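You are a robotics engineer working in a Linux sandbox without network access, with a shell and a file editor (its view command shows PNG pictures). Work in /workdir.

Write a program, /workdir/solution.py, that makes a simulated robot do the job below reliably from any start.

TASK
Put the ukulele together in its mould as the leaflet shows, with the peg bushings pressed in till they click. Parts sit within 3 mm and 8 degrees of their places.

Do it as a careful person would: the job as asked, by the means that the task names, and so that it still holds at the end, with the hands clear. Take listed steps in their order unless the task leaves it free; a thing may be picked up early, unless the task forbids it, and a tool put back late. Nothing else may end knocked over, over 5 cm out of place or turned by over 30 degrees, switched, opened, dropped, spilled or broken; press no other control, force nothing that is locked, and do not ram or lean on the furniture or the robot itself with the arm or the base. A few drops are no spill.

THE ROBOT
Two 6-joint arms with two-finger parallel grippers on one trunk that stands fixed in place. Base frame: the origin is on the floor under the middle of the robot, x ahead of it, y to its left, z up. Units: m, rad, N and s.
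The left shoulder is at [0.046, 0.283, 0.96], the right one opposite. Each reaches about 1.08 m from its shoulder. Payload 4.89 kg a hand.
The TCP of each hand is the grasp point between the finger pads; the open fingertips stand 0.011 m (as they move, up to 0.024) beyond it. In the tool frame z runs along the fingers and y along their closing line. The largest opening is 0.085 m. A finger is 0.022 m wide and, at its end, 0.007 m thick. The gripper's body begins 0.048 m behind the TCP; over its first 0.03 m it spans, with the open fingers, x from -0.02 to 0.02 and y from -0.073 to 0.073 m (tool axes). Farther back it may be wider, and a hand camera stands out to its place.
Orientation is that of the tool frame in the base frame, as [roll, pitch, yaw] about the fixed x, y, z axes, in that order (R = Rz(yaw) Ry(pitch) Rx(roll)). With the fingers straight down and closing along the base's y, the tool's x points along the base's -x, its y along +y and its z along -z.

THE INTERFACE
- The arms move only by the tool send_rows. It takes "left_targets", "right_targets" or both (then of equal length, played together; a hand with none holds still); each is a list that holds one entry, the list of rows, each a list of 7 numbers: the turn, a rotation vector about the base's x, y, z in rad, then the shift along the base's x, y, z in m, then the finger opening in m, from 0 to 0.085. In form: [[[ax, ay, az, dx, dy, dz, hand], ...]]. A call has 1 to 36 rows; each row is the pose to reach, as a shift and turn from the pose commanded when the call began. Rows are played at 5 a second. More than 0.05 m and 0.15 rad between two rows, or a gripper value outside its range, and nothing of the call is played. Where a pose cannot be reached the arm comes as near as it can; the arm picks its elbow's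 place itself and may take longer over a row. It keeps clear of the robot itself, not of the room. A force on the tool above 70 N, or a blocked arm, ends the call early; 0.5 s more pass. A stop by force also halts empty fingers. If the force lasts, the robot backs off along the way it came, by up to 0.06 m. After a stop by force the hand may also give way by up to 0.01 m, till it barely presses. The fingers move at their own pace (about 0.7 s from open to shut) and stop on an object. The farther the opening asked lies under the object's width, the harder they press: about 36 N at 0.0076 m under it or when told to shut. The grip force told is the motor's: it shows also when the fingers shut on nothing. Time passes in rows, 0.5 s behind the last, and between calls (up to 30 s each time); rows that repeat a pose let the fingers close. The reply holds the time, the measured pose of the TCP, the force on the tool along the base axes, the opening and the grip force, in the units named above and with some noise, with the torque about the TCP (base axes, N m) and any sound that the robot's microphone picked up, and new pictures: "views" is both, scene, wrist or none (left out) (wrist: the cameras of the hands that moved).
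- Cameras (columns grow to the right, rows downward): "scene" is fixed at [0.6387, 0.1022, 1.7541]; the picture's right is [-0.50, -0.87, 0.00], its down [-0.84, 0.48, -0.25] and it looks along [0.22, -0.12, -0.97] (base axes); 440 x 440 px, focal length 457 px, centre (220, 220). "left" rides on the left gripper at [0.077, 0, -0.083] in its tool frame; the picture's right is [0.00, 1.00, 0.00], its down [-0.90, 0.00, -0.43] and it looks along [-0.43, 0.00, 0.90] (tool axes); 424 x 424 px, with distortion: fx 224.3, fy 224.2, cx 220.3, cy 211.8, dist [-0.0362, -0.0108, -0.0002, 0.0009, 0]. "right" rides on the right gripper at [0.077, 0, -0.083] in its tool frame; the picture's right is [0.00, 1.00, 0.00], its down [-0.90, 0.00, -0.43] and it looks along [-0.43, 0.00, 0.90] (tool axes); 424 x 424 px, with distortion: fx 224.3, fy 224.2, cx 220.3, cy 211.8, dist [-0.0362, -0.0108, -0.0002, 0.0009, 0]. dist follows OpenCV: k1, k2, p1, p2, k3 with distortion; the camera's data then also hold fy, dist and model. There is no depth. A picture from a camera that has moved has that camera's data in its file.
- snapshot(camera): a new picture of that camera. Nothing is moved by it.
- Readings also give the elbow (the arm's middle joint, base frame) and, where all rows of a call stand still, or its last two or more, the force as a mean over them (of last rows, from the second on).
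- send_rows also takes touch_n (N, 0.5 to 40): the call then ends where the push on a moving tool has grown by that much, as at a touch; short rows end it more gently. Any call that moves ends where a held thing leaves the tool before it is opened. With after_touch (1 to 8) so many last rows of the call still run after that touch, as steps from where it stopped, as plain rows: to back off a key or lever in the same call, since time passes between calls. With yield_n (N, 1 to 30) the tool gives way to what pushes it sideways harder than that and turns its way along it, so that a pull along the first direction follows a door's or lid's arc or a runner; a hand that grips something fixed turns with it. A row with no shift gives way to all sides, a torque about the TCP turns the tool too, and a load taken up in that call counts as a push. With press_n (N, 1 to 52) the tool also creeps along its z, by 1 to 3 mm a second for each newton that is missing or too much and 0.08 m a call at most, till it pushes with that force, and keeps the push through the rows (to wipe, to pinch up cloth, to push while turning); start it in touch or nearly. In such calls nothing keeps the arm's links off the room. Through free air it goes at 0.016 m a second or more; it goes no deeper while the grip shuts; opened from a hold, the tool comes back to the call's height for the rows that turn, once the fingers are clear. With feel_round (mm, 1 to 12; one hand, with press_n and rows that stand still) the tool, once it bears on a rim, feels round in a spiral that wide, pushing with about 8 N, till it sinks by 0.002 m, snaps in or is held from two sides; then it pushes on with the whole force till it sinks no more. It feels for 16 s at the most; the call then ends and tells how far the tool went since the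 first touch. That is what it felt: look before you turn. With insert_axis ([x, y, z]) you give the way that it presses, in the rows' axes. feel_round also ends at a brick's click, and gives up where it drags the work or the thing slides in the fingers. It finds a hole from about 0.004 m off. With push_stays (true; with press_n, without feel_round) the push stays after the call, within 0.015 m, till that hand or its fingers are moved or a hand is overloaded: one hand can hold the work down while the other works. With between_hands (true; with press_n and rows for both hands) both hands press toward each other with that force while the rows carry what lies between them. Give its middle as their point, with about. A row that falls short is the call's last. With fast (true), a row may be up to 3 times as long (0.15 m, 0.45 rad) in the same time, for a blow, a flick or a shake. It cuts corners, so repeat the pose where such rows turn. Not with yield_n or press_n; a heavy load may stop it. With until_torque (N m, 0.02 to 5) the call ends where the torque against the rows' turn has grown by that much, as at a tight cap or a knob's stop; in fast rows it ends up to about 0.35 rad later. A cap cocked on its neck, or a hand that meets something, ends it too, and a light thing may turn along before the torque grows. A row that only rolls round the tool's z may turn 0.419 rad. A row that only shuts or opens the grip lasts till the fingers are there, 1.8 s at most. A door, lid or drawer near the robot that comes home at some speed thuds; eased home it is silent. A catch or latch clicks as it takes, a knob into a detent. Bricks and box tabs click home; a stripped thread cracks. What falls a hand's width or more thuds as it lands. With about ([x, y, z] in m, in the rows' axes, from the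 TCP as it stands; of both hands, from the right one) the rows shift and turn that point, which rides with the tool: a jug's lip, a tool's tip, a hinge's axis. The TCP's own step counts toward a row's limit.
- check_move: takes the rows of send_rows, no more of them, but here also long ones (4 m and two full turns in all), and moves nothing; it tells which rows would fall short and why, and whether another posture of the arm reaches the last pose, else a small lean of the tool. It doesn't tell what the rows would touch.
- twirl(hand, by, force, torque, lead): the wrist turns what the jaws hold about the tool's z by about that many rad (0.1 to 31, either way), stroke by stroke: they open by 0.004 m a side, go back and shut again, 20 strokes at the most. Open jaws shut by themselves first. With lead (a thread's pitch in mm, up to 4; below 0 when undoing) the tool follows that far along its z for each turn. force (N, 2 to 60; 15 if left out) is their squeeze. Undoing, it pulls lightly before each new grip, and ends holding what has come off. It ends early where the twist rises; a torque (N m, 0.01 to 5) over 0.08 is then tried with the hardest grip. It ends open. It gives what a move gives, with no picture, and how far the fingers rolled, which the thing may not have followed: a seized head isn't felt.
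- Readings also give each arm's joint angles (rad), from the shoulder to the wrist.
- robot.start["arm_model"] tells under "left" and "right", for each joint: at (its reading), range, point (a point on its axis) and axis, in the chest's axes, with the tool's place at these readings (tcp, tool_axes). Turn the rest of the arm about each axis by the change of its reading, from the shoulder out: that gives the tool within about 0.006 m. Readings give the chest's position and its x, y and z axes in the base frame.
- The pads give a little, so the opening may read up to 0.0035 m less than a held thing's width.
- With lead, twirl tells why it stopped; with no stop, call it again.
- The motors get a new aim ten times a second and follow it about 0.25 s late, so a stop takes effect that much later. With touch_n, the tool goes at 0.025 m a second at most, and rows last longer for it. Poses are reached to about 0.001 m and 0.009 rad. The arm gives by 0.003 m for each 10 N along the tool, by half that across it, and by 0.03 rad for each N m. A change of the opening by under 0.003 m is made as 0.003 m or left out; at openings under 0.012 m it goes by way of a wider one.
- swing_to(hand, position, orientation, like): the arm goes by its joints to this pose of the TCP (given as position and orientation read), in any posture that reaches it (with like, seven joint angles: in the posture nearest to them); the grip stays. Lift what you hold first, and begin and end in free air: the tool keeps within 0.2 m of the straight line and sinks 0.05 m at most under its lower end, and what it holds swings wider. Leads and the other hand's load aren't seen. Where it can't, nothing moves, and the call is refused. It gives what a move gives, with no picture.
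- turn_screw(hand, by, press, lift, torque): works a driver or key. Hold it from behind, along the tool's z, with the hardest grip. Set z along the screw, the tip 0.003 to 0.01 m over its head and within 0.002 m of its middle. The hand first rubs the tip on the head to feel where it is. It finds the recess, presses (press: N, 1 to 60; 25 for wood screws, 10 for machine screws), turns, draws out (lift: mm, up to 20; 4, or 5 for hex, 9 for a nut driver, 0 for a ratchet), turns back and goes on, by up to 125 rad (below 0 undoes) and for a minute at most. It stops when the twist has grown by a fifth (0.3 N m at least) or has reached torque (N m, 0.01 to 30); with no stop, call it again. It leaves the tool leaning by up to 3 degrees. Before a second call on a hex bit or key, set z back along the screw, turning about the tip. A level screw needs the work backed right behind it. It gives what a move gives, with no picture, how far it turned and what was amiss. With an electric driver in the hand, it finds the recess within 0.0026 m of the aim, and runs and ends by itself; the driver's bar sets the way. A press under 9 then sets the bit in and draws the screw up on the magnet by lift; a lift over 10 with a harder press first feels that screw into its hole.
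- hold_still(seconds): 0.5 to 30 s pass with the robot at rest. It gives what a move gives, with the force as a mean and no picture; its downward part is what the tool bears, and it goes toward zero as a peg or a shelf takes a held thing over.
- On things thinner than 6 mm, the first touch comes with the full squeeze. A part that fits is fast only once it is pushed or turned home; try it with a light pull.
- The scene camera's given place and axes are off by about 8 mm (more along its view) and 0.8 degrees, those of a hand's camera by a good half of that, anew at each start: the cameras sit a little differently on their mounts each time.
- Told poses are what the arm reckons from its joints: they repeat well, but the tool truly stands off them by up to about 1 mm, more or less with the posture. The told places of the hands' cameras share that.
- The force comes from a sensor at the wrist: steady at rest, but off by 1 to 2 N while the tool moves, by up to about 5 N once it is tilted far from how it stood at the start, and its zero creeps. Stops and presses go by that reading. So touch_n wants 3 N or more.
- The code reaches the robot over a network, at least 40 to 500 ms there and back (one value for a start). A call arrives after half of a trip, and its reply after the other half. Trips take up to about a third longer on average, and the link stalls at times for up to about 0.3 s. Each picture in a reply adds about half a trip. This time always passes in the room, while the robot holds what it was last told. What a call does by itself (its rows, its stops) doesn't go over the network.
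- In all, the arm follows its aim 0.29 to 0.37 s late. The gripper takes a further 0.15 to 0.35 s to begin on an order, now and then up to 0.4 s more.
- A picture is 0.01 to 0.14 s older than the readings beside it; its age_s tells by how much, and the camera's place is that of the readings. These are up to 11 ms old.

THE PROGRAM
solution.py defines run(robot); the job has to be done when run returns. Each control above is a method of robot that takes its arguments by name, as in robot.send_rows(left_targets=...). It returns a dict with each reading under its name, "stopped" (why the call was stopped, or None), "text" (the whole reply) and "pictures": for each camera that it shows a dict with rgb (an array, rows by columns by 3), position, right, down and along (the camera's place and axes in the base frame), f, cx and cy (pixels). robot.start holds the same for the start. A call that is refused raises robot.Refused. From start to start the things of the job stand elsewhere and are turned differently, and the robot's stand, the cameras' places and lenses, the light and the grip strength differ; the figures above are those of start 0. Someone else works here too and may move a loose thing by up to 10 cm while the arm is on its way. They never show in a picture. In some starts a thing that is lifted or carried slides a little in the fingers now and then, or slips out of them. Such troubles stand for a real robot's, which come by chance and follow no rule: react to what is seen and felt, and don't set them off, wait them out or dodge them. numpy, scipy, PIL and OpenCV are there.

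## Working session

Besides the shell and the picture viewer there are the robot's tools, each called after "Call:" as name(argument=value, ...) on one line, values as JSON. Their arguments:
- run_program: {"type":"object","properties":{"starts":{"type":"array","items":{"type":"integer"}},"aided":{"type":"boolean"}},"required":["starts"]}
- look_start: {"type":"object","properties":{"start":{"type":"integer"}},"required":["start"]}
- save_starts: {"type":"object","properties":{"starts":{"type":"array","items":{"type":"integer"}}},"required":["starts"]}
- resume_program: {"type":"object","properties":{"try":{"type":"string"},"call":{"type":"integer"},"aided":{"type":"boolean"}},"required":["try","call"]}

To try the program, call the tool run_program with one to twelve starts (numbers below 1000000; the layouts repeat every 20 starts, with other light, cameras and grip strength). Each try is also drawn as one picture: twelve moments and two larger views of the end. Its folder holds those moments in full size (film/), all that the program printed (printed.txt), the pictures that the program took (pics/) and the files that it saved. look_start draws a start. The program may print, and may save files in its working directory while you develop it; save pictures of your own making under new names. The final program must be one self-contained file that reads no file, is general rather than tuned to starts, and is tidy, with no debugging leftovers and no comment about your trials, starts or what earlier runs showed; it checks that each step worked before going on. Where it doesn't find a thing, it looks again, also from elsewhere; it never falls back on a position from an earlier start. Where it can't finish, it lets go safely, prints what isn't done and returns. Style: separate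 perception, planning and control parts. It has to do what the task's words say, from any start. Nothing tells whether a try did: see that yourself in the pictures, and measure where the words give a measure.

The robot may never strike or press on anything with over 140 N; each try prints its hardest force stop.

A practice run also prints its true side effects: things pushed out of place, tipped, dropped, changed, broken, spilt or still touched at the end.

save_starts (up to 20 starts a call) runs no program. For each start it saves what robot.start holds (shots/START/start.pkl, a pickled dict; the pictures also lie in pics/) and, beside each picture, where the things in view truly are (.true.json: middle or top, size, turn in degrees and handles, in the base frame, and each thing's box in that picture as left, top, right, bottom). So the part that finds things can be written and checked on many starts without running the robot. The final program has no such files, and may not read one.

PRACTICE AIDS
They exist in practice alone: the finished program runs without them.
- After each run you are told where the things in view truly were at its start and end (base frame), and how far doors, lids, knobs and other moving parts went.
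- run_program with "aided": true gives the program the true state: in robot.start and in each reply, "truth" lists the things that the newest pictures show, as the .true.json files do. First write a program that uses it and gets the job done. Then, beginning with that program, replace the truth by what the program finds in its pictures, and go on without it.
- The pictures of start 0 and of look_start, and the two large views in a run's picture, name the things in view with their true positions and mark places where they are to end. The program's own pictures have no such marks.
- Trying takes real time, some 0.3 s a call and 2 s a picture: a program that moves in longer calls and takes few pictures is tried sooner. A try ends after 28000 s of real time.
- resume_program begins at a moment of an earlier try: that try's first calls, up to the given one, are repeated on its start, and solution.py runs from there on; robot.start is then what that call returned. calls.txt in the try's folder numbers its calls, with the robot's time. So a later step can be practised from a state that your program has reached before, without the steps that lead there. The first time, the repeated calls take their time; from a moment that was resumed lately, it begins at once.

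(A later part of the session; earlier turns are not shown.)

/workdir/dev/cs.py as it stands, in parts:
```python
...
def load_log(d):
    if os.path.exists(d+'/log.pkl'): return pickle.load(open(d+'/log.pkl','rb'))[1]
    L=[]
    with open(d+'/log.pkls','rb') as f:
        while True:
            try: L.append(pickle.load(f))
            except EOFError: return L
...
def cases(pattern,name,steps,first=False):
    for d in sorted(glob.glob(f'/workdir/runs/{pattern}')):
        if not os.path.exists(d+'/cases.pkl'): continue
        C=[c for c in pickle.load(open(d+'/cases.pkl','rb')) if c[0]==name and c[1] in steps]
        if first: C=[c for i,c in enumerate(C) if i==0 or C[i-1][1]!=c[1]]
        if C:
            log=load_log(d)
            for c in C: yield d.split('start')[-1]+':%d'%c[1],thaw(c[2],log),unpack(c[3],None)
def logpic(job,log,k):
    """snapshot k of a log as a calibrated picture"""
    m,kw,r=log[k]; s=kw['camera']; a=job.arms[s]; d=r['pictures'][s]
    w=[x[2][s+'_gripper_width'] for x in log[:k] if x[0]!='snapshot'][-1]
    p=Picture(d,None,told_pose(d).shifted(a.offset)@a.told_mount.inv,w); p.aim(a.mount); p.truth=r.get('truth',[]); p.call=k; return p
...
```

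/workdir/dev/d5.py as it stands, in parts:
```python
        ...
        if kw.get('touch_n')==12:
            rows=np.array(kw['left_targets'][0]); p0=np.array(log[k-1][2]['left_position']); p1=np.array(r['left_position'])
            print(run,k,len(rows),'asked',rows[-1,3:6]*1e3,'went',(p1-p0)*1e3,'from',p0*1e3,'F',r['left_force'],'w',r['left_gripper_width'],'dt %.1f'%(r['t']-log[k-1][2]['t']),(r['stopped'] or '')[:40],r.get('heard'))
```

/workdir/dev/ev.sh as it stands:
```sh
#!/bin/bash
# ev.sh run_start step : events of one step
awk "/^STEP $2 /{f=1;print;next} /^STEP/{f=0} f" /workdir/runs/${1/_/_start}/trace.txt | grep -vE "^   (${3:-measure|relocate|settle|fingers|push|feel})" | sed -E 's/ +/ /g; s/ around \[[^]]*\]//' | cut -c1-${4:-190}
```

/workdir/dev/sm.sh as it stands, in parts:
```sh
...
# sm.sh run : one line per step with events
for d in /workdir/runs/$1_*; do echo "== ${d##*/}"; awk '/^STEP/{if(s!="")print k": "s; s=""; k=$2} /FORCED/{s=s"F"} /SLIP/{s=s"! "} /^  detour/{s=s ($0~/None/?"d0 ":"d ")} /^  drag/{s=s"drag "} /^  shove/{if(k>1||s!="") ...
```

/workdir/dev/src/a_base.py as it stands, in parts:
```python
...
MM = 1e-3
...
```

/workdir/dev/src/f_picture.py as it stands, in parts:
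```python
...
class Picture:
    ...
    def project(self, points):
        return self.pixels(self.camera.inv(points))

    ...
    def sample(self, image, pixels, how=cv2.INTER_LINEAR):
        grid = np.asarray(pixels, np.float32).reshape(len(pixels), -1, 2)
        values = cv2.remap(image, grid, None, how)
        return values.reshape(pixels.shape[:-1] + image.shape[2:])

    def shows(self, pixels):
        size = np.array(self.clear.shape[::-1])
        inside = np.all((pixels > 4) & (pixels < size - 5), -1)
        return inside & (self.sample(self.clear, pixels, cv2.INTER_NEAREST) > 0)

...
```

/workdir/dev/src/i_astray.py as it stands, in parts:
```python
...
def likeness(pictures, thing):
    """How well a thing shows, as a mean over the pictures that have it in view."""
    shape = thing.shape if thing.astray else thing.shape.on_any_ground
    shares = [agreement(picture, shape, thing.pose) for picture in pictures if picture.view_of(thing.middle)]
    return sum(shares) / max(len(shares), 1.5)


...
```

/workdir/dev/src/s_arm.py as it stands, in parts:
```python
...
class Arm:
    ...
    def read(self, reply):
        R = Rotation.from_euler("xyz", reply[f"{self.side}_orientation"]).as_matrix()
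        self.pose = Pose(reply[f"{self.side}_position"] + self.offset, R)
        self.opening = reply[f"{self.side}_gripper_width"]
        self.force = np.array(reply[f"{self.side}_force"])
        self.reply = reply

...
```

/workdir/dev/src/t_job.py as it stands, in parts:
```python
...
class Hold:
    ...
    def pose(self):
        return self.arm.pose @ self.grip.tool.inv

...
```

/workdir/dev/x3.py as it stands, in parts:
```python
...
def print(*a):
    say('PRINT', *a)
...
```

```bash
cd /workdir/dev; grep -n "def part_cloud" -A12 src/*.py | head -40; grep -n "def cloud" -A14 src/*.py | head -30; cat > col.py <<'E'
exec(open('/workdir/dev/cs.py').read())
import collections
def colour(pics, kind, pose):
    out=[]
    for p in pics:
        pts=np.concatenate([(piece.mean(0)+0.55*(piece-piece.mean(0)))[::max(1,len(piece)//12)] for piece in kind.pieces])
        px=p.project(pose(pts)); ok=p.shows(px)
        if ok.sum()>3: out.append(np.median(p.sample(p.log,px)[ok],0))
    return np.median(out,0) if out else np.full(3,np.nan)
def truth(pics,kind,pose):
    T=[t for p in pics for t in p.truth if kind.name.split()[-1] in t['name'].split()[-1]]
    return min([np.linalg.norm((t['centre']-pose(kind.middle))) for t in T],default=1)
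D=collections.defaultdict(list)
for tag,a,r in cases('045*','rediscover',range(20)):
    if r is None: continue
    pics,kind=a[:2]; c=colour(pics,kind,r.pose); mat=np.median([np.percentile(p.log.mean(2),50) for p in pics])
    D[kind.name].append((truth(pics,kind,r.pose)<.008,tag,c,likeness(pics,r),mat))
pickle.dump(dict(D),open('/tmp/col.pkl','wb'))
for k,v in D.items():
    T=np.array([np.r_[c.mean(),c[0]-c[1],c[0]-c[2]] for ok,_,c,_,_ in v if ok])
    print(k,len(T),'true L',np.nanpercentile(T[:,0],[0,10,50,90,100]),'rg',np.nanpercentile(T[:,1],[0,50,100]),'rb',np.nanpercentile(T[:,2],[0,50,100]))
    for ok,tag,c,s,m in v:
        if not ok and s>.5: print('    false',tag,'%.2f'%s,np.r_[c.mean(),c[0]-c[1],c[0]-c[2]])
E
python3 col.py
```

```text
src/n_relief.py:24:def part_cloud(kind):
src/n_relief.py-25-    return cloud(kind.pieces, max(kind.radius / 15, 2 * MM))
src/n_relief.py-26-
src/n_relief.py-27-
src/n_relief.py-28-def straight(start, end, pace):
src/n_relief.py-29-    """Poses along a straight line, at most a pace apart."""
src/n_relief.py-30-    distance, angle = start.apart(end)
src/n_relief.py-31-    count = int(max(distance / pace, angle / 0.12)) + 1
src/n_relief.py-32-    return [start.toward(end, k / count) for k in range(1, count + 1)]
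src/n_relief.py-33-
src/n_relief.py-34-
src/n_relief.py-35-def paced(poses, pace):
src/n_relief.py-36-    """Evenly spread poses along the way through the given ones, at most a pace apart."""
src/n_relief.py:3:def cloud(pieces, pitch):
src/n_relief.py-4-    """Points all over convex pieces, about a pitch apart."""
src/n_relief.py-5-    found = []
src/n_relief.py-6-    for piece in pieces:
src/n_relief.py-7-        faces = piece[ConvexHull(piece, qhull_options="QJ").simplices]
src/n_relief.py-8-        count = int(np.ptp(piece, axis=0).max() / pitch) + 2
src/n_relief.py-9-        shares = np.array([(i, j, count - i - j) for i in range(count + 1) for j in range(count + 1 - i)]) / count
src/n_relief.py-10-        points = np.r_[piece, (shares @ faces).reshape(-1, 3)]
src/n_relief.py-11-        found.append(points[np.unique(np.floor(points / pitch), axis=0, return_index=True)[1]])
src/n_relief.py-12-        found.append(piece)
src/n_relief.py-13-    return np.concatenate(found)
src/n_relief.py-14-
src/n_relief.py-15-
src/n_relief.py-16-@lru_cache(maxsize=None)
src/n_relief.py-17-def hand_cloud(opening_mm):
short brace 26 true L [5.17 5.2  5.32 5.41 5.45] rg [0.01 0.12 0.21] rb [0.39 0.49 0.62]
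long brace 9 true L [5.18 5.2  5.32 5.4  5.41] rg [0.07 0.11 0.2 ] rb [0.43 0.47 0.59]
tuning peg 26 true L [4.77 4.79 5.15 5.24 5.33] rg [0.02 0.08 0.2 ] rb [0.13 0.24 0.39]
    false 212:6 0.51 [4.65 0.25 0.56]
    false 216:4 0.50 [4.53 0.56 0.94]
peg bushing 28 true L [4.26 4.61 4.87 5.26 5.31] rg [-0.    0.09  0.3 ] rb [0.24 0.58 1.3 ]
    false 211:11 0.67 [4.93 0.15 0.86]
    false 213:10 0.97 [5.03 0.13 0.69]
    false 213:11 0.93 [4.47 0.32 1.23]
    false 213:11 0.99 [4.59 0.31 1.22]
    false 213:11 0.96 [4.61 0.3  1.11]
    false 213:11 0.97 [5.01 0.18 0.88]
    false 213:11 0.73 [4.34 0.33 1.23]
    false 213:11 0.72 [4.33 0.33 1.23]
    false 213:11 1.00 [4.92 0.19 0.94]
    false 216:9 1.00 [5.16 0.1  0.65]
fretboard 9 true L [4.21 4.22 4.41 4.54 4.55] rg [0.13 0.25 0.32] rb [0.18 0.38 0.56]
    false 211:12 0.68 [4.55 0.2  0.42]
    false 211:12 0.56 [ 4.77 -0.14  0.13]
    false 211:12 0.60 [4.77 0.45 0.82]
bridge 5 true L [3.98 4.   4.16 4.27 4.29] rg [0.15 0.15 0.36] rb [0.23 0.34 0.6 ]
nut 7 true L [5.42 5.45 5.51 5.54 5.55] rg [-0.05  0.    0.03] rb [-0.05  0.12  0.15]
saddle 11 true L [5.35 5.35 5.51 5.57 5.57] rg [-0.06 -0.04  0.03] rb [-0.05 -0.02  0.22]
    false 216:15 0.85 [4.04 0.3  0.47]
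bridge pin 13 true L [3.97 4.02 4.15 4.34 4.39] rg [-0.22 -0.03  0.1 ] rb [-0.44  0.03  0.17]
    false 212:16 0.69 [4.59 0.11 0.41]
    false 212:16 0.59 [4.53 0.42 0.7 ]
    false 212:16 0.67 [4.98 0.07 0.2 ]
    false 212:16 0.55 [4.74 0.31 0.61]
    false 212:16 0.59 [5.33 0.04 0.16]
    false 214:16 0.72 [ 4.05 -0.09 -0.12]
    false 214:16 0.52 [4.82 0.24 0.56]
    false 214:16 0.61 [4.61 0.17 0.31]
    false 214:16 0.57 [4.57 0.18 0.3 ]
    false 214:16 0.61 [4.68 0.13 0.43]
    false 214:16 0.57 [5.07 0.19 0.52]
    false 214:16 0.55 [4.49 0.17 0.3 ]
    false 214:16 0.56 [4.53 0.17 0.27]
soundboard 4 true L [5.23 5.24 5.32 5.41 5.41] rg [0.04 0.08 0.22] rb [0.31 0.41 0.64]
neck 3 true L [4.55 4.57 4.66 4.73 4.75] rg [0.53 0.56 0.57] rb [0.85 0.87 0.95]
```

```bash
cd /workdir/dev; cat > col2.py <<'E'
exec(open('/workdir/dev/cs.py').read())
import collections
def colour(pics, kind, pose, sunk=0):
    out=[]
    for p in pics:
        pts=np.concatenate([(piece.mean(0)+0.55*(piece-piece.mean(0)))[::max(1,len(piece)//12)] for piece in kind.pieces])
        pts[:,2]=np.maximum(pts[:,2],(sunk+2)*MM*(sunk>0))
        px=p.project(pose(pts)); ok=p.shows(px)
        if ok.sum()>3: out.append(np.median(p.sample(p.log,px)[ok].mean(1)))
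    return np.median(out) if out else np.nan
D=collections.defaultdict(list);S=collections.defaultdict(list)
for pat in ('042*','044*','045*'):
  for tag,a,r in cases(pat,'relocate',range(20),True):
    if r is None: continue
    D[a[0].kind.name].append((colour(a[1],a[0].kind,r),tag))
  for tag,a,r in cases(pat,'measure_seated',range(20)):
    if r is None: continue
    S[a[1].kind.name].append((colour([a[0]],a[1].kind,r,a[1].sunk),tag))
for name,G in (('loose',D),('seated',S)):
  for k,v in G.items():
    v=sorted([e for e in v if e[0]==e[0]]); print(name,k,len(v),np.percentile([e[0] for e in v],[5,50,95]),[('%.2f'%a,b) for a,b in v[:3]+v[-2:]])
E
python3 col2.py
```

```text
loose short brace 23 [5.1  5.24 5.34] [('4.76', '168:0'), ('5.09', '174:0'), ('5.11', '206:0'), ('5.34', '164:0'), ('5.35', '211:0')]
loose long brace 23 [4.99 5.23 5.34] [('4.83', '168:1'), ('4.98', '174:1'), ('5.07', '206:1'), ('5.34', '164:1'), ('5.34', '199:1')]
loose soundboard 23 [5.1  5.31 5.4 ] [('4.89', '168:2'), ('5.09', '174:2'), ('5.17', '178:2'), ('5.41', '216:2'), ('5.46', '164:2')]
loose tuning peg 92 [5.06 5.44 5.54] [('4.83', '166:5'), ('4.92', '173:6'), ('4.97', '168:3'), ('5.55', '199:5'), ('5.56', '214:5')]
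loose neck 23 [4.42 4.57 4.73] [('4.10', '168:7'), ('4.42', '178:7'), ('4.45', '174:7'), ('4.73', '214:7'), ('4.75', '164:7')]
loose peg bushing 82 [4.53 4.81 5.11] [('4.20', '168:11'), ('4.28', '168:8'), ('4.29', '168:10'), ('5.23', '192:9'), ('5.23', '203:10')]
loose fretboard 20 [4.23 4.39 4.54] [('3.93', '168:12'), ('4.25', '178:12'), ('4.27', '212:12'), ('4.54', '164:12'), ('4.59', '214:12')]
loose bridge 20 [3.94 4.09 4.21] [('3.84', '171:13'), ('3.95', '168:13'), ('3.96', '179:13'), ('4.21', '164:13'), ('4.22', '161:13')]
loose nut 16 [4.95 5.19 5.31] [('4.82', '168:14'), ('4.99', '166:14'), ('5.00', '206:14'), ('5.30', '161:14'), ('5.34', '164:14')]
loose saddle 17 [4.96 5.13 5.24] [('4.94', '168:15'), ('4.97', '199:15'), ('5.06', '203:15'), ('5.19', '173:15'), ('5.43', '164:15')]
loose bridge pin 64 [3.92 4.1  4.38] [('3.84', '179:19'), ('3.87', '168:19'), ('3.89', '172:19'), ('4.49', '211:16'), ('4.79', '164:18')]
seated short brace 22 [5.17 5.33 5.41] [('4.89', '168:0'), ('5.17', '178:0'), ('5.23', '206:0'), ('5.41', '172:0'), ('5.43', '211:0')]
seated long brace 23 [5.12 5.28 5.44] [('5.11', '206:1'), ('5.11', '203:1'), ('5.13', '168:1'), ('5.44', '164:1'), ('5.46', '210:1')]
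seated soundboard 23 [5.13 5.31 5.4 ] [('4.98', '168:2'), ('5.13', '174:2'), ('5.18', '178:2'), ('5.40', '216:2'), ('5.48', '164:2')]
seated tuning peg 90 [5.1  5.44 5.54] [('4.43', '213:5'), ('4.47', '179:3'), ('4.68', '199:3'), ('5.55', '199:6'), ('5.56', '213:3')]
seated neck 25 [4.52 4.62 4.79] [('4.13', '168:7'), ('4.52', '178:7'), ('4.53', '166:7'), ('4.79', '164:7'), ('4.90', '161:7')]
seated peg bushing 22 [5.04 5.36 5.46] [('4.68', '213:11'), ('5.04', '168:11'), ('5.17', '173:9'), ('5.46', '199:11'), ('5.50', '199:9')]
seated fretboard 17 [4.16 4.4  4.61] [('4.04', '168:12'), ('4.19', '178:12'), ('4.27', '206:12'), ('4.61', '214:12'), ('4.62', '161:12')]
seated bridge 20 [3.67 3.82 4.01] [('3.54', '210:13'), ('3.68', '179:13'), ('3.73', '203:13'), ('4.01', '211:13'), ('4.02', '164:13')]
seated nut 17 [4.76 5.28 5.49] [('4.38', '187:14'), ('4.86', '168:14'), ('5.07', '206:14'), ('5.48', '214:14'), ('5.54', '214:14')]
seated saddle 18 [4.05 5.19 5.34] [('3.90', '216:15'), ('4.07', '216:15'), ('4.16', '216:15'), ('5.33', '212:15'), ('5.40', '164:15')]
seated bridge pin 65 [3.68 4.37 5.05] [('3.49', '168:19'), ('3.60', '178:19'), ('3.60', '203:19'), ('5.23', '161:16'), ('5.26', '164:16')]
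```

```bash
cd /workdir/dev; ./ev.sh 045_213 6 "measure|relocate|settle|fingers" 200 | head -70; ./ev.sh 044_187 14 "zzz" 150 | head -30
```

```text
STEP 6 tuning peg call 255 t 678.6 cpu 131 MB 325
 plan left tuning peg [813.2 54.5 769.7] yaw-90.1 up[0. 0. 1.] | A [0 0] w13 lean26 az-30 | A [0 0] w13 lean26 az-30 call 255
 feel 4 asked -17.6 went [ 0.1 0.1 -17.7] False F [ 0.1 -0.8 2.1] w 0.022
 sight moved [-0.92 -0.61 -0.1 ] [0.32 0.33 0.04] ('truth', [-0.7, 0.9, -1.9], 0, 0)
 feel 4 asked -14.1 went [ 0.1 0.1 -0.4] True F [-0.1 -0.9 3. ] w 0.0123
 push (8.0, 8) went [-0.1 0. -0.1] F [-1. -0.8 7.1] 
 ! the left tool went since the first touch: [-0.0001, -0.0002, -0.0001]
 round (1,) went [ 0. -0.3 -0.1] F [0.4 0.3 8.1] dt 17.4
 push (8.0, 5) went [-0.1 -0.1 0.1] F [0.5 0. 6.8] 
 push (1, 9) went [-0.1 0.3 1.9] F [-0.9 -0.8 2. ] 
 lower False [ 0.11 -0.27 13.97]
 sight moved [ 0.16 -0.67 0.33] [ 0.14 0.48 -0.03] ('truth', [-1.2, 1.0, -1.6], 1, 1)
 feel 4 asked -13.9 went [-0.2 0. -0.4] True F [-0.9 -0.6 2.6] w 0.0123
 push (8.0, 8) went [-0.1 0.1 0. ] F [-1.5 -0.4 8.6] 
 ! the left tool went since the first touch: [-0.0002, -0.0006, -0.0003]
 round (2,) went [ 0.2 -0.7 -0.4] F [1.3 2.4 9.9] dt 17.2
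 push (8.0, 5) went [0. 0. 0.1] F [4.6 1.8 6.9] 
 push (1, 9) went [-0.6 -1.3 2.1] F [-0.5 -1.2 1.9] 
 lower False [ 1.83 -0.77 13.63]
 sight moved [ 0.14 -0.92 0.33] [0.14 0.36 0.06] ('truth', [-0.2, 0.8, -1.4], 1, 1)
 feel 4 asked -14.2 went [ 0.1 -0.1 -1.1] True F [ 0.3 -0.6 3.2] w 0.0123
 push (8.0, 8) went [ 0. 0. -0.1] F [-0.8 -0.3 7.5] 
 ! the left tool went since the first touch: [0.0001, 0.0025, -0.0009]
 round (3,) went [ 0.3 2.5 -0.8] F [-3.4 -3.4 11. ] dt 17.2
 push (8.0, 5) went [0.6 0.9 0. ] F [-1.4 -2.8 7.4] 
 push (1, 9) went [0.3 0.8 2.5] F [-0.2 -0.9 2. ] 
 lower False [-3.79 1.12 13.39]
 sight moved [ 0.53 -1.29 0.13] [-0.07 0.31 -0.05] ('truth', [-0.8, 1.0, -0.6], 4, 0)
 feel 4 asked -13.9 went [ 0.2 -0.3 -1.5] True F [-0.2 -1.2 3.2] w 0.0123
 push (8.0, 8) went [ 0.1 0. -0.1] F [-0.8 -1. 7.8] 
 ! the left tool went since the first touch: [0.0036, -0.0028, -0.003] stopped in row 2 (left hand): it sank and bears again, or is held from two sides; the commanded pose is now the measured one
 round (4,) went [ 3.9 -2.9 -2.8] F [ 0.2 -0.9 4.1] dt 14.2
 push (8.0, 5) went [ 0. 0.1 -0.1] F [-0.7 -0.7 7.9] 
 push (1, 9) went [-0.3 0. 3.4] F [ 0.3 -1. 2.1] 
 lower False [ 2.7 4.49 11.21]
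PRINT tuning peg: the tuning peg does not go in
 feel 2.5 asked -17.6 went [ 0.2 0.2 -5.3] True F [ 0.1 -1.3 2.6] w 0.0123
 found 0.66 tuning peg [845.7 50.1 751.8] yaw-108.3 up[ 0. 0.91 -0.43] True TRUTH [([845.0, 51.0, 751.0], -105.0, 111)] cpu 21 call 308
 found 0.70 tuning peg [845.7 49.9 751.7] yaw-107.6 up[-0. 0.9 -0.44] True TRUTH [([845.0, 51.0, 751.0], -105.0, 111)] cpu 23 call 308
 found 0.44 tuning peg [1028.3 -230.2 776.7] yaw-129.4 up[-0. 0. 1.] True TRUTH [([845.0, 51.0, 751.0], -105.0, 111)] cpu 12 call 335
 found 0.28 tuning peg [1023.4 -225.5 814.3] yaw43.8 up[-1. -0. -0.] True TRUTH [([845.0, 51.0, 751.0], -105.0, 111)] cpu 10 call 335
 found 0.75 tuning peg [845.2 50.1 751.9] yaw-107.5 up[-0. 0.93 -0.36] True TRUTH [([845.0, 51.0, 751.0], -105.0, 111)] cpu 9 call 342
 found 0.75 tuning peg [845. 50.2 751.7] yaw-107.4 up[-0. 0.92 -0.38] True TRUTH [([845.0, 51.0, 751.0], -105.0, 111)] cpu 7 call 342
 detour tuning peg [845. 50.2 751.7] yaw-107.4 up[-0. 0.92 -0.38] ('left', 'B 2.0 w16 lean3 az-15', 'B 2.0 w16 lean25 az0', 'tuning peg [705.3 265.2 746.3] yaw-270.0 up[0. 1. 0.]') cpu 10
 feel 4 asked -12.7 went [ 0.1 -0.2 -12.5] False F [0.8 0.9 1.6] w 0.022
 ! stopped in row 2 (left hand): the held thing left the tool; the commanded pose is now the measured one
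PRINT tuning peg: the part slipped out of the fingers
 SLIP tuning peg after 1.4 s [-0.1 0.1 5.6] call 350
 found 0.75 tuning peg [858.3 77.5 746.5] yaw22.8 up[0. 1. 0.] True TRUTH [([859.0, 78.0, 746.0], 23.0, 90)] cpu 20 call 358
 found 0.75 tuning peg [858.3 77.5 746.5] yaw22.8 up[0. 1. 0.] True TRUTH [([859.0, 78.0, 746.0], 23.0, 90)] cpu 20 call 358
 found 0.47 tuning peg [1036.8 -219.6 787.7] yaw35.5 up[-0. 0. 1.] True TRUTH [([859.0, 78.0, 746.0], 23.0, 90)] cpu 14 call 385
 found 0.41 tuning peg [1038.3 -237.5 758.3] yaw-185.2 up[0. 1. 0.] True TRUTH [([859.0, 78.0, 746.0], 23.0, 90)] cpu 11 call 385
 detour tuning peg [858.3 77.5 746.5] yaw22.8 up[0. 1. 0.] None cpu 12
PRINT tuning peg: there is no way to take the tuning peg
 found 0.73 tuning peg [858.4 77.5 746.6] yaw22.3 up[0. 1. 0.] True TRUTH [([859.0, 78.0, 746.0], 23.0, 90)] cpu 22 call 393
 found 0.74 tuning peg [858.4 77.5 746.6] yaw22.3 up[-0. 1. 0.] True TRUTH [([859.0, 78.0, 746.0], 23.0, 90)] cpu 21 call 393
 found 0.53 tuning peg [1037.2 -217.4 776.6] yaw31.7 up[ 0. -0. 1.] True TRUTH [([859.0, 78.0, 746.0], 23.0, 90)] cpu 8 call 420
 found 0.44 tuning peg [1049.9 -237.7 758.3] yaw-189.4 up[0. 1. 0.] True TRUTH [([859.0, 78.0, 746.0], 23.0, 90)] cpu 6 call 420
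 detour tuning peg [858.4 77.5 746.6] yaw22.3 up[-0. 1. 0.] None cpu 5
PRINT tuning peg: there is no way to take the tuning peg
 found 0.72 tuning peg [858.5 77.6 746.6] yaw-157.8 up[ 0. 1. -0.] True TRUTH [([859.0, 78.0, 746.0], 23.0, 90)] cpu 15 call 428
 found 0.72 tuning peg [858.5 77.6 746.6] yaw-157.9 up[ 0. 1. -0.] True TRUTH [([859.0, 78.0, 746.0], 23.0, 90)] cpu 18 call 428
 found 0.38 tuning peg [1037.8 -218. 799.1] yaw-232.4 up[-0.03 0. 1. ] True TRUTH [([859.0, 78.0, 746.0], 23.0, 90)] cpu 11 call 455
 found 0.38 tuning peg [1049.6 -237.5 758.3] yaw-187.6 up[-0. 1. 0.] True TRUTH [([859.0, 78.0, 746.0], 23.0, 90)] cpu 10 call 455
 detour tuning peg [858.5 77.6 746.6] yaw-157.8 up[ 0. 1. -0.] None cpu 9
PRINT tuning peg: there is no way to take the tuning peg
 found 0.73 tuning peg [858.4 77.5 746.7] yaw-158.1 up[ 0. 1. -0.] True TRUTH [([859.0, 78.0, 746.0], 23.0, 90)] cpu 16 call 463
 found 0.73 tuning peg [858.4 77.5 746.7] yaw-158.1 up[ 0. 1. -0.] True TRUTH [([859.0, 78.0, 746.0], 23.0, 90)] cpu 18 call 463
 found 0.47 tuning peg [1030.4 -229.7 787.5] yaw-119.5 up[-0. 0. 1.] True TRUTH [([859.0, 78.0, 746.0], 23.0, 90)] cpu 10 call 490
 found 0.36 tuning peg [1027.2 -234.2 758.3] yaw-87.7 up[-0. 1. 0.] True TRUTH [([859.0, 78.0, 746.0], 23.0, 90)] cpu 8 call 490
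STEP 14 nut call 531 t 1201.7 cpu 173 MB 388
 plan left nut [ 776.2 -114.5 754.9] yaw0.1 up[ 0. -0. 1.] | B [0 0] w4 lean14 az-90 | B [0 0] w4 lean14 az-0 call 531
 relocate [ 0.61 -1.86 0.16 -0.01 0. -3.45] m0.92 a0.74 n39
 feel 4 asked -10.3 went [ 0.4 0. -10.6] False F [ 0.9 -1.5 0.2] w 0.0133
 settle 0 [ 0.08 -0.17 -0.43]
 fingers 0.0 4.8999999999999995 F [ 0.7 -1.1 -0.1]
 fingers 12.9 12.9 F [ 0.5 -0.5 -1.2]
 fingers 0.0 0.0 F [ 1.3 -0.6 -1.2]
 FORCED 0.8773544617064262
PRINT nut: the part slipped out of the fingers
 SLIP nut after 15.3 s [167.4 306.1 65.8] call 543
 fingers 12.0 12.200000000000001 F [ 1. -0.2 -0.7]
 measure_host [ 0.15 -0.02 -0.16 -0.02 0.19 -0.42] m0.95 a1.00 n44
 measure_seated [-0.31 0.48 -0.04 -0.04 -0.46 0.64] m0.91 a0.77 n43
 measure_host [-0. 0.16 0.02 0. 0.04 -0.36] m1.00 a1.00 n17
 measure_seated [ 0.7 -1.82 -0.07 0.05 0.29 9.1 ] m0.64 a0.67 n42
 measure_host [-0.04 0.09 0.04 -0.01 -0. 0.5 ] m0.98 a1.00 n44
 measure_seated [ 0.67 1.17 -0.04 -0.01 0.1 2.94] m0.63 a0.64 n43
 found 0.92 nut [956.3 66.9 813.2] yaw88.9 up[-1. 0. -0.] True TRUTH [([829.0, 135.0, 742.0], -171.0, 90)] cpu 7 call 551
 detour nut [956.3 66.9 813.2] yaw-91.1 up[-1. -0. 0.] ('left', 'A -9.0 w9 lean16 az-1', 'A -9.0 w9 lean16 az-90', 'nut [730.6 319.3 753.7] yaw-180.0 
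 relocate [ 0.06 -0.33 0. -0.01 0. -13.34] m0.35 a0.28 n150
PRINT nut: the nut does not show where it was
 found 0.69 nut [955.2 66.5 810.4] yaw88.5 up[-0.96 -0.17 -0.2 ] True TRUTH [([829.0, 135.0, 742.0], -171.0, 90)] cpu 6 call 564
 found 0.82 nut [954.4 -29.7 815.8] yaw89.8 up[-0. -0. 1.] True TRUTH [([829.0, 135.0, 742.0], -171.0, 90)] cpu 7 call 564
 plan left nut [954.4 -29.7 815.8] yaw89.8 up[-0. -0. 1.] | B [0 0] w4 lean34 az-0 | B [0 0] w4 lean34 az-0 call 564
 relocate [-0.21 0.02 0.48 -0.07 0.02 2.83] m0.34 a0.33 n77
PRINT nut: the nut does not show where it was
 found 0.86 nut [954.4 -31.8 814.4] yaw89.7 up[-0. 0. 1.] True TRUTH [([829.0, 135.0, 742.0], -171.0, 90)] cpu 6 call 575
 found 0.75 nut [940.5 67. 811.2] yaw1.0 up[-0.13 -0.26 0.96] True TRUTH [([829.0, 135.0, 742.0], -171.0, 90)] cpu 7 call 575
 plan left nut [954.4 -31.8 814.4] yaw89.7 up[-0. 0. 1.] | B [0 0] w4 lean34 az-0 | B [0 0] w4 lean34 az-0 call 575
```

```bash
cd /workdir/dev; ./ev.sh 045_213 5 "zzz" 180 | tail -32; cat lp.py; python3 lp.py 045_213:253,254,263,264,265,272
```

```text
 fingers 12.0 12.1 F [-0.7 0.3 2. ]
 found 0.89 tuning peg [703.7 264.5 746.7] yaw-1.2 up[-0. 1. 0.] True TRUTH [([704.0, 265.0, 746.0], 179.0, 90)] cpu 8 call 221
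 plan left tuning peg [703.7 264.5 746.7] yaw-1.2 up[-0. 1. 0.] | A -8.0 w5 lean60 az89 | B -8.0 w5 lean30 az0 call 221
 relocate [-0.02 0.03 0.36 0.09 -0.03 4.14] m0.65 a0.60 n195
 feel 4 asked -11.7 went [ 0.2 -0.2 -11.7] False F [-2.1 0.1 1.2] w 0.0143
 fingers 0.0 5.3 F [-2. 0.3 1.4]
 feel 15 asked 6.0 went [-0.4 0.1 5.7] False F [-1.6 0.4 0.5] w 0.0053
 measure_held [ 0.47 -0. -0. -0. 0.46 -0.03] m1.00 a0.00 n2
 sight moved [-0.15 0.19 -0.22] [ 0.02 -0.05 0.01] ('truth', [1.3, 0.1, -0.7], 1, 0)
 measure_host [-1.03 0.15 -0.38 -1.22 0.6 -2.25] m0.90 a0.93 n82
 settle 1 [ 0.22 -0.15 0.28 0.16 -0.15 0.26]
 feel 4 asked -14.2 went [-0.1 0.1 -1.4] True F [ 0.2 -0.6 3.1] w 0.0048
 push (8.0, 8) went [-0.1 0.1 -0.2] F [-0.6 -0.4 7.6] 
 push (4, 5) went [-0.4 -2.2 0.2] F [-0.1 -1. 5.3] 
 push (4, 5) went [ 0.6 -1.7 0.1] F [ 0.1 -0.3 2.2] 
 push (4, 5) went [0. 2.2 0.1] F [ 0.2 -1. 2.5] 
 push (4, 5) went [-1. 1.8 -0.2] F [ 0.7 -1.2 4.1] 
 push (4, 5) went [0.7 1.8 0.1] F [ 0. -1.1 4.3] 
 push (4, 5) went [ 0.2 1.5 -0.2] F [-0.3 -1.4 2.4] 
 push (4, 5) went [ 0.1 2.1 -0.3] F [-1. -1.4 4.1] 
 push (4, 5) went [ 0.7 1.5 -0.5] F [-0.6 -1.3 4.5] 
 push (4, 5) went [-0.6 -3.1 -0.3] F [-1.4 -0.7 1.7] 
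 push (4, 5) went [-0.6 -3.8 -1.3] F [ 0.1 -1.5 4.4] 
 push (4, 5) went [ 0.7 -3.6 -0.9] F [-0.3 -0.1 3. ] 
 push (4, 5) went [ 0.3 -1.9 -0.7] F [ 0.1 -0.2 2.3] 
 push (4, 5) went [ 0.8 -1.4 -0.2] F [ 0.3 -1.4 2.5] 
 push (4, 5) went [-1. 3.5 -1.8] F [-0.4 -1.8 2.3] 
 push (1, 9) went [0.1 0.1 0.4] F [-0.3 -1.4 2.4] 
 lower True [ 0.56 -0.58 5.89]
 fingers 12.0 12.1 F [ 0.1 -1.3 2.5]
 measure_host [-0.85 0.05 -0. -0.38 0. -1.58] m0.93 a0.93 n57
 measure_seated [-0.38 -1. -0.21 -0.18 -1.06 0. ] m0.61 a0.73 n88
# lp.py run_start call,call,... [size] : logged snapshots at or before these calls
exec(open('/workdir/dev/cs.py').read())
cells=[]
for a in sys.argv[1:]:
    r,calls=a.split(':'); log=load_log('/workdir/runs/'+r.replace('_','_start'))
    for c in map(int,calls.split(',')):
        while log[c][0]!='snapshot': c-=1
        im=Image.fromarray(np.uint8(list(log[c][2]['pictures'].values())[0]['rgb'])); ImageDraw.Draw(im).text((2,2),f'{r}:{c}',fill='yellow'); cells.append(im)
M=Image.new('RGB',(424*min(3,len(cells)),424*((len(cells)+2)//3)))
for j,c in enumerate(cells): M.paste(c,(424*(j%3),424*(j//3)))
M.save('/workdir/v/a.png')
```

View /workdir/v/a.png

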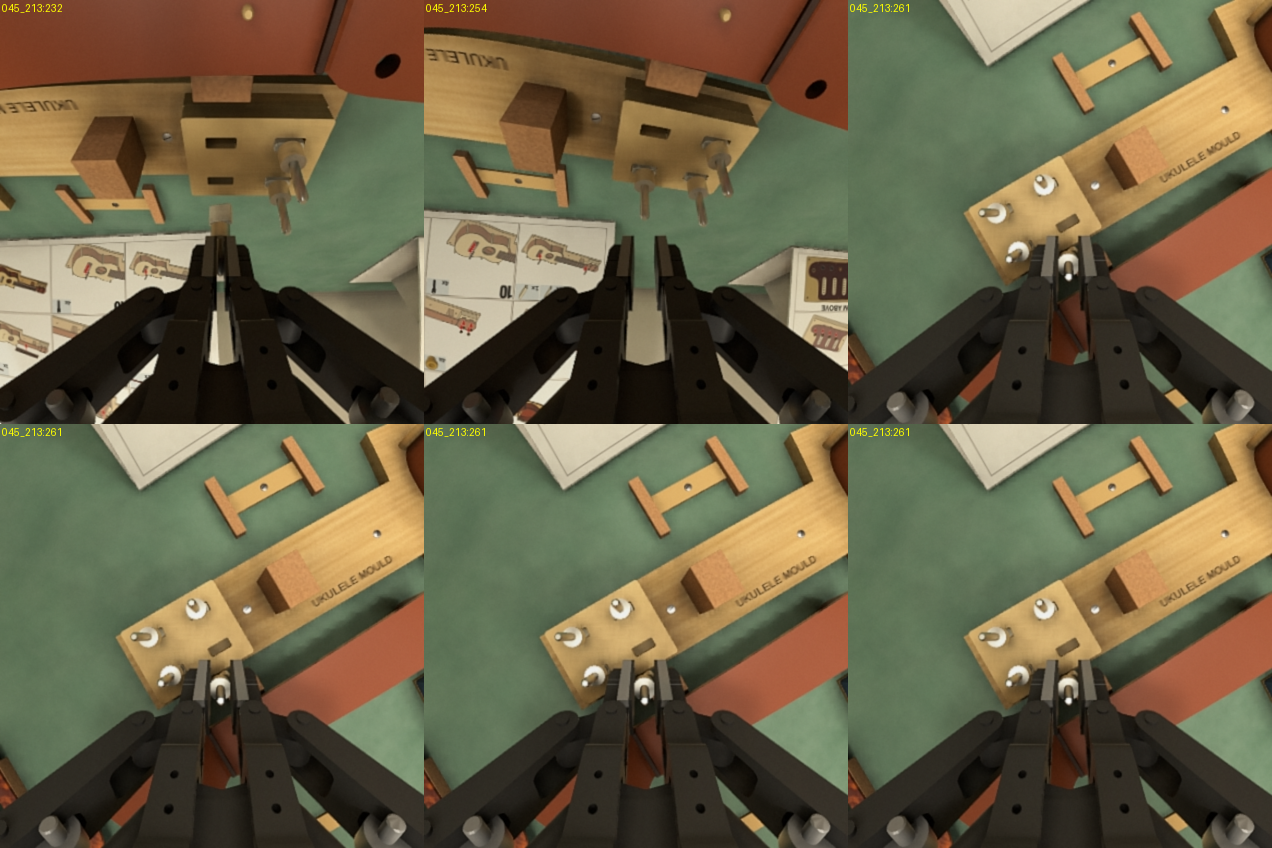

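```bash
cd /workdir/dev; cat > /tmp/a.py <<'E'
exec(open('/workdir/dev/cs.py').read())
log=load_log('/workdir/runs/045_start213')
for k,(m,kw,r) in enumerate(log[:300]):
    if m=='snapshot' and (k<30 or k>180):
        T=[(np.round(np.array(t['centre'])*1e3).astype(int).tolist(),t['yaw'],t['tilt']) for t in r.get('truth',[]) if 'tuning' in t['name']]
        if T and (k>180 or k<14): print(k,T)
E
python3 /tmp/a.py; ./ev.sh 045_213 5 "zzz" 180 | head -24;  ./ev.sh 045_213 6 "zzz" 180 | head -12
```

```text
1 [([813, 55, 769], -90.0, 0), ([813, 13, 769], -90.0, 0), ([813, -29, 769], -90.0, 0), ([813, -71, 769], -90.0, 0)]
3 [([813, 55, 769], -90.0, 0), ([813, 13, 769], -90.0, 0), ([813, -29, 769], -90.0, 0), ([813, -71, 769], -90.0, 0)]
5 [([813, 55, 769], -90.0, 0), ([813, 13, 769], -90.0, 0), ([813, -29, 769], -90.0, 0), ([813, -71, 769], -90.0, 0)]
7 [([813, 55, 769], -90.0, 0), ([813, 13, 769], -90.0, 0), ([813, -29, 769], -90.0, 0), ([813, -71, 769], -90.0, 0)]
9 [([813, 55, 769], -90.0, 0), ([813, 13, 769], -90.0, 0), ([813, -29, 769], -90.0, 0), ([813, -71, 769], -90.0, 0)]
11 [([813, 55, 769], -90.0, 0), ([813, 13, 769], -90.0, 0), ([813, -29, 769], -90.0, 0), ([813, -71, 769], -90.0, 0)]
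182 [([813, 55, 769], -90.0, 0), ([975, 256, 791], -89.0, 0), ([946, 256, 791], -90.0, 0), ([813, -71, 769], -90.0, 0)]
184 [([813, 55, 769], -90.0, 0), ([975, 256, 791], -89.0, 0), ([946, 256, 791], -90.0, 0), ([813, -71, 769], -90.0, 0)]
196 [([813, 55, 769], -90.0, 0), ([975, 256, 791], -89.0, 0), ([946, 256, 791], -90.0, 0), ([865, 40, 765], -90.0, 0)]
198 [([813, 55, 769], -90.0, 0), ([975, 256, 791], -89.0, 0), ([946, 256, 791], -90.0, 0), ([865, 40, 765], -90.0, 0)]
200 [([813, 55, 769], -90.0, 0), ([975, 256, 791], -89.0, 0), ([946, 256, 791], -90.0, 0), ([865, 40, 765], -90.0, 0)]
202 [([813, 55, 769], -90.0, 0), ([975, 256, 791], -89.0, 0), ([946, 256, 791], -90.0, 0), ([865, 40, 765], -90.0, 0)]
204 [([813, 55, 769], -90.0, 0), ([975, 256, 791], -89.0, 0), ([946, 256, 791], -90.0, 0), ([865, 40, 765], -90.0, 0)]
216 [([813, 55, 769], -90.0, 0), ([975, 256, 791], -89.0, 0), ([946, 256, 791], -90.0, 0), ([704, 265, 746], 179.0, 90)]
218 [([813, 55, 769], -90.0, 0), ([975, 256, 791], -89.0, 0), ([946, 256, 791], -90.0, 0), ([704, 265, 746], 179.0, 90)]
220 [([813, 55, 769], -90.0, 0), ([975, 256, 791], -89.0, 0), ([946, 256, 791], -90.0, 0), ([704, 265, 746], 179.0, 90)]
222 [([813, 55, 769], -90.0, 0), ([975, 256, 791], -89.0, 0), ([946, 256, 791], -90.0, 0), ([704, 265, 746], 179.0, 90)]
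225 [([813, 55, 769], -90.0, 0), ([975, 256, 791], -89.0, 0), ([946, 256, 791], -90.0, 0), ([704, 265, 746], 179.0, 90)]
232 [([813, 55, 769], -90.0, 0), ([975, 256, 791], -89.0, 0), ([946, 256, 791], -90.0, 0), ([998, 220, 806], -75.0, 1)]
254 [([813, 55, 769], -90.0, 0), ([975, 256, 791], -89.0, 0), ([946, 256, 791], -90.0, 0), ([975, 220, 791], -90.0, 0)]
256 [([813, 55, 769], -90.0, 0), ([975, 256, 791], -89.0, 0), ([946, 256, 791], -90.0, 0), ([975, 220, 791], -90.0, 0)]
261 [([925, 231, 805], -75.0, 0), ([975, 256, 791], -89.0, 0), ([946, 256, 791], -90.0, 0), ([975, 220, 791], -90.0, 0)]
274 [([924, 230, 806], -75.0, 1), ([975, 256, 791], -89.0, 0), ([946, 256, 791], -90.0, 0), ([975, 220, 791], -90.0, 0)]
282 [([925, 229, 806], -75.0, 1), ([975, 256, 791], -89.0, 0), ([946, 256, 791], -90.0, 0), ([975, 220, 791], -90.0, 0)]
291 [([927, 232, 806], -74.0, 4), ([975, 256, 791], -89.0, 0), ([946, 256, 791], -90.0, 0), ([975, 220, 791], -90.0, 0)]
STEP 5 tuning peg call 183 t 479.4 cpu 85 MB 278
 plan left tuning peg [812.9 -71.4 769.6] yaw-90.1 up[0. 0. 1.] | A [0 0] w13 lean18 az-45 | A [0 0] w13 lean18 az-45 call 183
 relocate [ 0.5 0.33 0.06 -0.14 0.03 0. ] m0.72 a0.75 n58
 feel 4 asked -15.3 went [ 0.2 -0.1 -15.5] False F [0.2 0.2 1.9] w 0.0224
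 settle 1 [ 0.19 -0.14 -0.13]
 fingers 0.0 12.3 F [ 0.5 -0.1 1.8]
 fingers 20.3 20.5 F [ 0.6 -0.3 1.5]
 fingers 0.0 0.0 F [-0.5 0.2 1.2]
 FORCED 0.4144783292784811
PRINT tuning peg: the part slipped out of the fingers
 SLIP tuning peg after 10.3 s [ 52.4 111.8 51.8] call 193
 fingers 12.0 12.1 F [-0.3 0.4 1.1]
 found 0.80 tuning peg [865.5 39.3 765.4] yaw88.2 up[-0. 0. 1.] True TRUTH [([865.0, 40.0, 765.0], -90.0, 0)] cpu 13 call 201
 found 0.31 tuning peg [927. -3.5 758.3] yaw-58.5 up[ 0. 1. -0.] True TRUTH [([865.0, 40.0, 765.0], -90.0, 0)] cpu 14 call 201
 detour tuning peg [865.5 39.3 765.4] yaw88.2 up[-0. 0. 1.] ('left', 'B 12.0 w4 lean45 az-2', 'A 12.0 w4 lean45 az90', 'tuning peg [705.3 265.2 746.3] yaw0.0 up[0. 1. 0.]') cpu 6
 relocate [ 0.88 -0.15 -0.07 0.14 0.59 0. ] m0.71 a0.86 n173
 feel 4 asked -13.1 went [ -0.1 -0.2 -12.4] False F [-1.2 -2. 3.6] w 0.0092
 fingers 0.0 5.3 F [-1.1 -1.9 3.8]
 feel 15 asked 6.0 went [-0.2 0.2 6. ] False F [-1. -1.5 2.2] w 0.0053
 feel 2.5 asked -17.7 went [ 0. 0.4 -6.3] True F [-0.5 0.6 2.1] w 0.0053
 fingers 12.0 12.1 F [-0.7 0.3 2. ]
 found 0.89 tuning peg [703.7 264.5 746.7] yaw-1.2 up[-0. 1. 0.] True TRUTH [([704.0, 265.0, 746.0], 179.0, 90)] cpu 8 call 221
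 plan left tuning peg [703.7 264.5 746.7] yaw-1.2 up[-0. 1. 0.] | A -8.0 w5 lean60 az89 | B -8.0 w5 lean30 az0 call 221
 relocate [-0.02 0.03 0.36 0.09 -0.03 4.14] m0.65 a0.60 n195
STEP 6 tuning peg call 255 t 678.6 cpu 131 MB 325
 plan left tuning peg [813.2 54.5 769.7] yaw-90.1 up[0. 0. 1.] | A [0 0] w13 lean26 az-30 | A [0 0] w13 lean26 az-30 call 255
 relocate [ 0.71 0.56 0.15 0.02 -0.01 0. ] m0.91 a0.91 n57
 feel 4 asked -17.6 went [ 0.1 0.1 -17.7] False F [ 0.1 -0.8 2.1] w 0.022
 settle 0 [-0.03 0.06 0.12]
 fingers 0.0 12.8 F [ 0.2 -0.6 2.6]
 measure_held [ 1.29 -0.01 0.01 -1.77 -7.94 0.01] m0.89 a0.90 n35
 sight moved [-0.92 -0.61 -0.1 ] [0.32 0.33 0.04] ('truth', [-0.7, 0.9, -1.9], 0, 0)
 measure_host [ 0.12 0.03 -0.26 -0.27 -0.07 -0.23] m1.00 a1.00 n52
 settle 5 [-0.02 -0.31 -0.02 -0.07 -0.31 -0.02]
 feel 4 asked -14.1 went [ 0.1 0.1 -0.4] True F [-0.1 -0.9 3. ] w 0.0123
 push (8.0, 8) went [-0.1 0. -0.1] F [-1. -0.8 7.1] 
```

```bash
cd /workdir/dev; cat > /tmp/a.py <<'E'
exec(open('/workdir/dev/cs.py').read())
import re,collections
R=collections.defaultdict(list)
for d in sorted(glob.glob('/workdir/runs/04[245]*')):
    if not os.path.exists(d+'/cases.pkl'): continue
    L=open(d+'/trace.txt').read().split('\n'); log=load_log(d)
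    for l in L:
        m=re.match(r'\s+plan \w+ tuning peg .*up\[(.*?)\] \| (.*) \| (.*) call (\d+)',l)
        if not m: continue
        c=int(m[4]); w=[];y=None
        for mm,kw,r in log[c:c+16]:
            if mm=='snapshot':
                T=[t for t in r.get('truth',[]) if 'tuning' in t['name'] and t['centre'][2]>.797]
                if T: y=T[0]['yaw']; break
            else:
                s=[k for k in kw if 'targets' in k][0][:-8]
                if kw[s+'_targets'][0][0][6]==0: w.append(round(r[s+'_gripper_width']*1e3,1))
        R[re.sub(r' +',' ',m[2])+' | '+m[3].split()[-1]].append((y,w[:1]+w[-1:]))
for k,v in sorted(R.items()): print(k,len(v),collections.Counter((a,tuple(b)) for a,b in v).most_common())
E
python3 /tmp/a.py
```

```text
A -6.0 w5 lean40 az-86 | az-90 1 [((-94.0, (5.3, 5.3)), 1)]
A -8.0 w5 lean45 az-179 | az0 1 [((-75.0, (4.7, 4.7)), 1)]
A -8.0 w5 lean60 az89 | az0 1 [((-75.0, (5.3, 4.8)), 1)]
A -9.0 w5 lean59 az103 | az0 1 [((-72.0, (5.3, 5.3)), 1)]
A [0 0] w13 lean18 az-45 | az-45 1 [((None, (12.3, 0.0)), 1)]
A [0 0] w13 lean18 az-60 | az-60 4 [((-90.0, (12.8, 12.8)), 2), ((-90.0, (13.3, 13.3)), 1), ((-90.0, (12.9, 12.9)), 1)]
A [0 0] w13 lean22 az-45 | az-45 1 [((-90.0, (12.4, 12.4)), 1)]
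A [0 0] w13 lean22 az-60 | az-60 11 [((-90.0, (12.7, 12.7)), 3), ((-90.0, (12.8, 12.8)), 3), ((-114.0, (12.9, 12.9)), 1), ((-90.0, (13.0, 13.0)), 1), ((-90.0, (12.9, 12.9)), 1), ((-91.0, (12.8, 0.0)), 1), ((-90.0, (12.8, 0.0)), 1)]
A [0 0] w13 lean26 az-23 | az-30 1 [((-90.0, ()), 1)]
A [0 0] w13 lean26 az-27 | az-30 1 [((-92.0, (13.1, 12.7)), 1)]
A [0 0] w13 lean26 az-30 | az-30 65 [((-90.0, (12.7, 12.7)), 16), ((-90.0, (12.8, 12.8)), 13), ((-90.0, (12.9, 12.9)), 11), ((-90.0, (12.8, 0.0)), 4), ((-90.0, ()), 3), ((-89.0, (12.9, 12.9)), 2), ((-90.0, (13.0, 13.0)), 2), ((-90.0, (13.2, 12.9)), 1), ((-90.0, (13.2, 13.2)), 1), ((-89.0, (12.7, 12.7)), 1), ((-89.0, (12.8, 12.8)), 1), ((None, (12.8, 0.0)), 1), ((-70.0, (12.8, 12.8)), 1), ((None, (12.7, 0.0)), 1), ((None, (12.9, 0.0)), 1), ((None, (13.0, 0.0)), 1), ((None, (13.2, 0.0)), 1), ((-89.0, (13.2, 0.0)), 1), ((-90.0, (12.7, 0.0)), 1), ((None, (12.7, 12.7)), 1), ((-75.0, (12.8, 12.3)), 1)]
A [0 0] w13 lean26 az-33 | az-30 1 [((-89.0, ()), 1)]
A [0 0] w13 lean26 az-34 | az-30 1 [((-91.0, ()), 1)]
A [0 0] w13 lean26 az-35 | az-30 1 [((-90.0, ()), 1)]
A [0 0] w13 lean26 az-39 | az-45 1 [((-90.0, ()), 1)]
A [0 0] w13 lean26 az-41 | az-45 1 [((-90.0, (12.5, 12.5)), 1)]
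A [0 0] w13 lean26 az-43 | az-15 1 [((-90.0, ()), 1)]
A [0 0] w13 lean26 az-45 | az-45 8 [((-90.0, (12.5, 12.5)), 3), ((-90.0, (12.3, 12.3)), 2), ((None, (12.3, 0.0)), 1), ((-91.0, (12.4, 12.4)), 1), ((-90.0, (12.7, 12.5)), 1)]
A [0 0] w13 lean26 az-75 | az-75 4 [((-90.0, (12.4, 12.4)), 2), ((None, (12.5, 0.0)), 1), ((-90.0, (12.7, 12.5)), 1)]
A [0 0] w13 lean30 az-45 | az-45 2 [((-90.0, (12.5, 12.5)), 2)]
```

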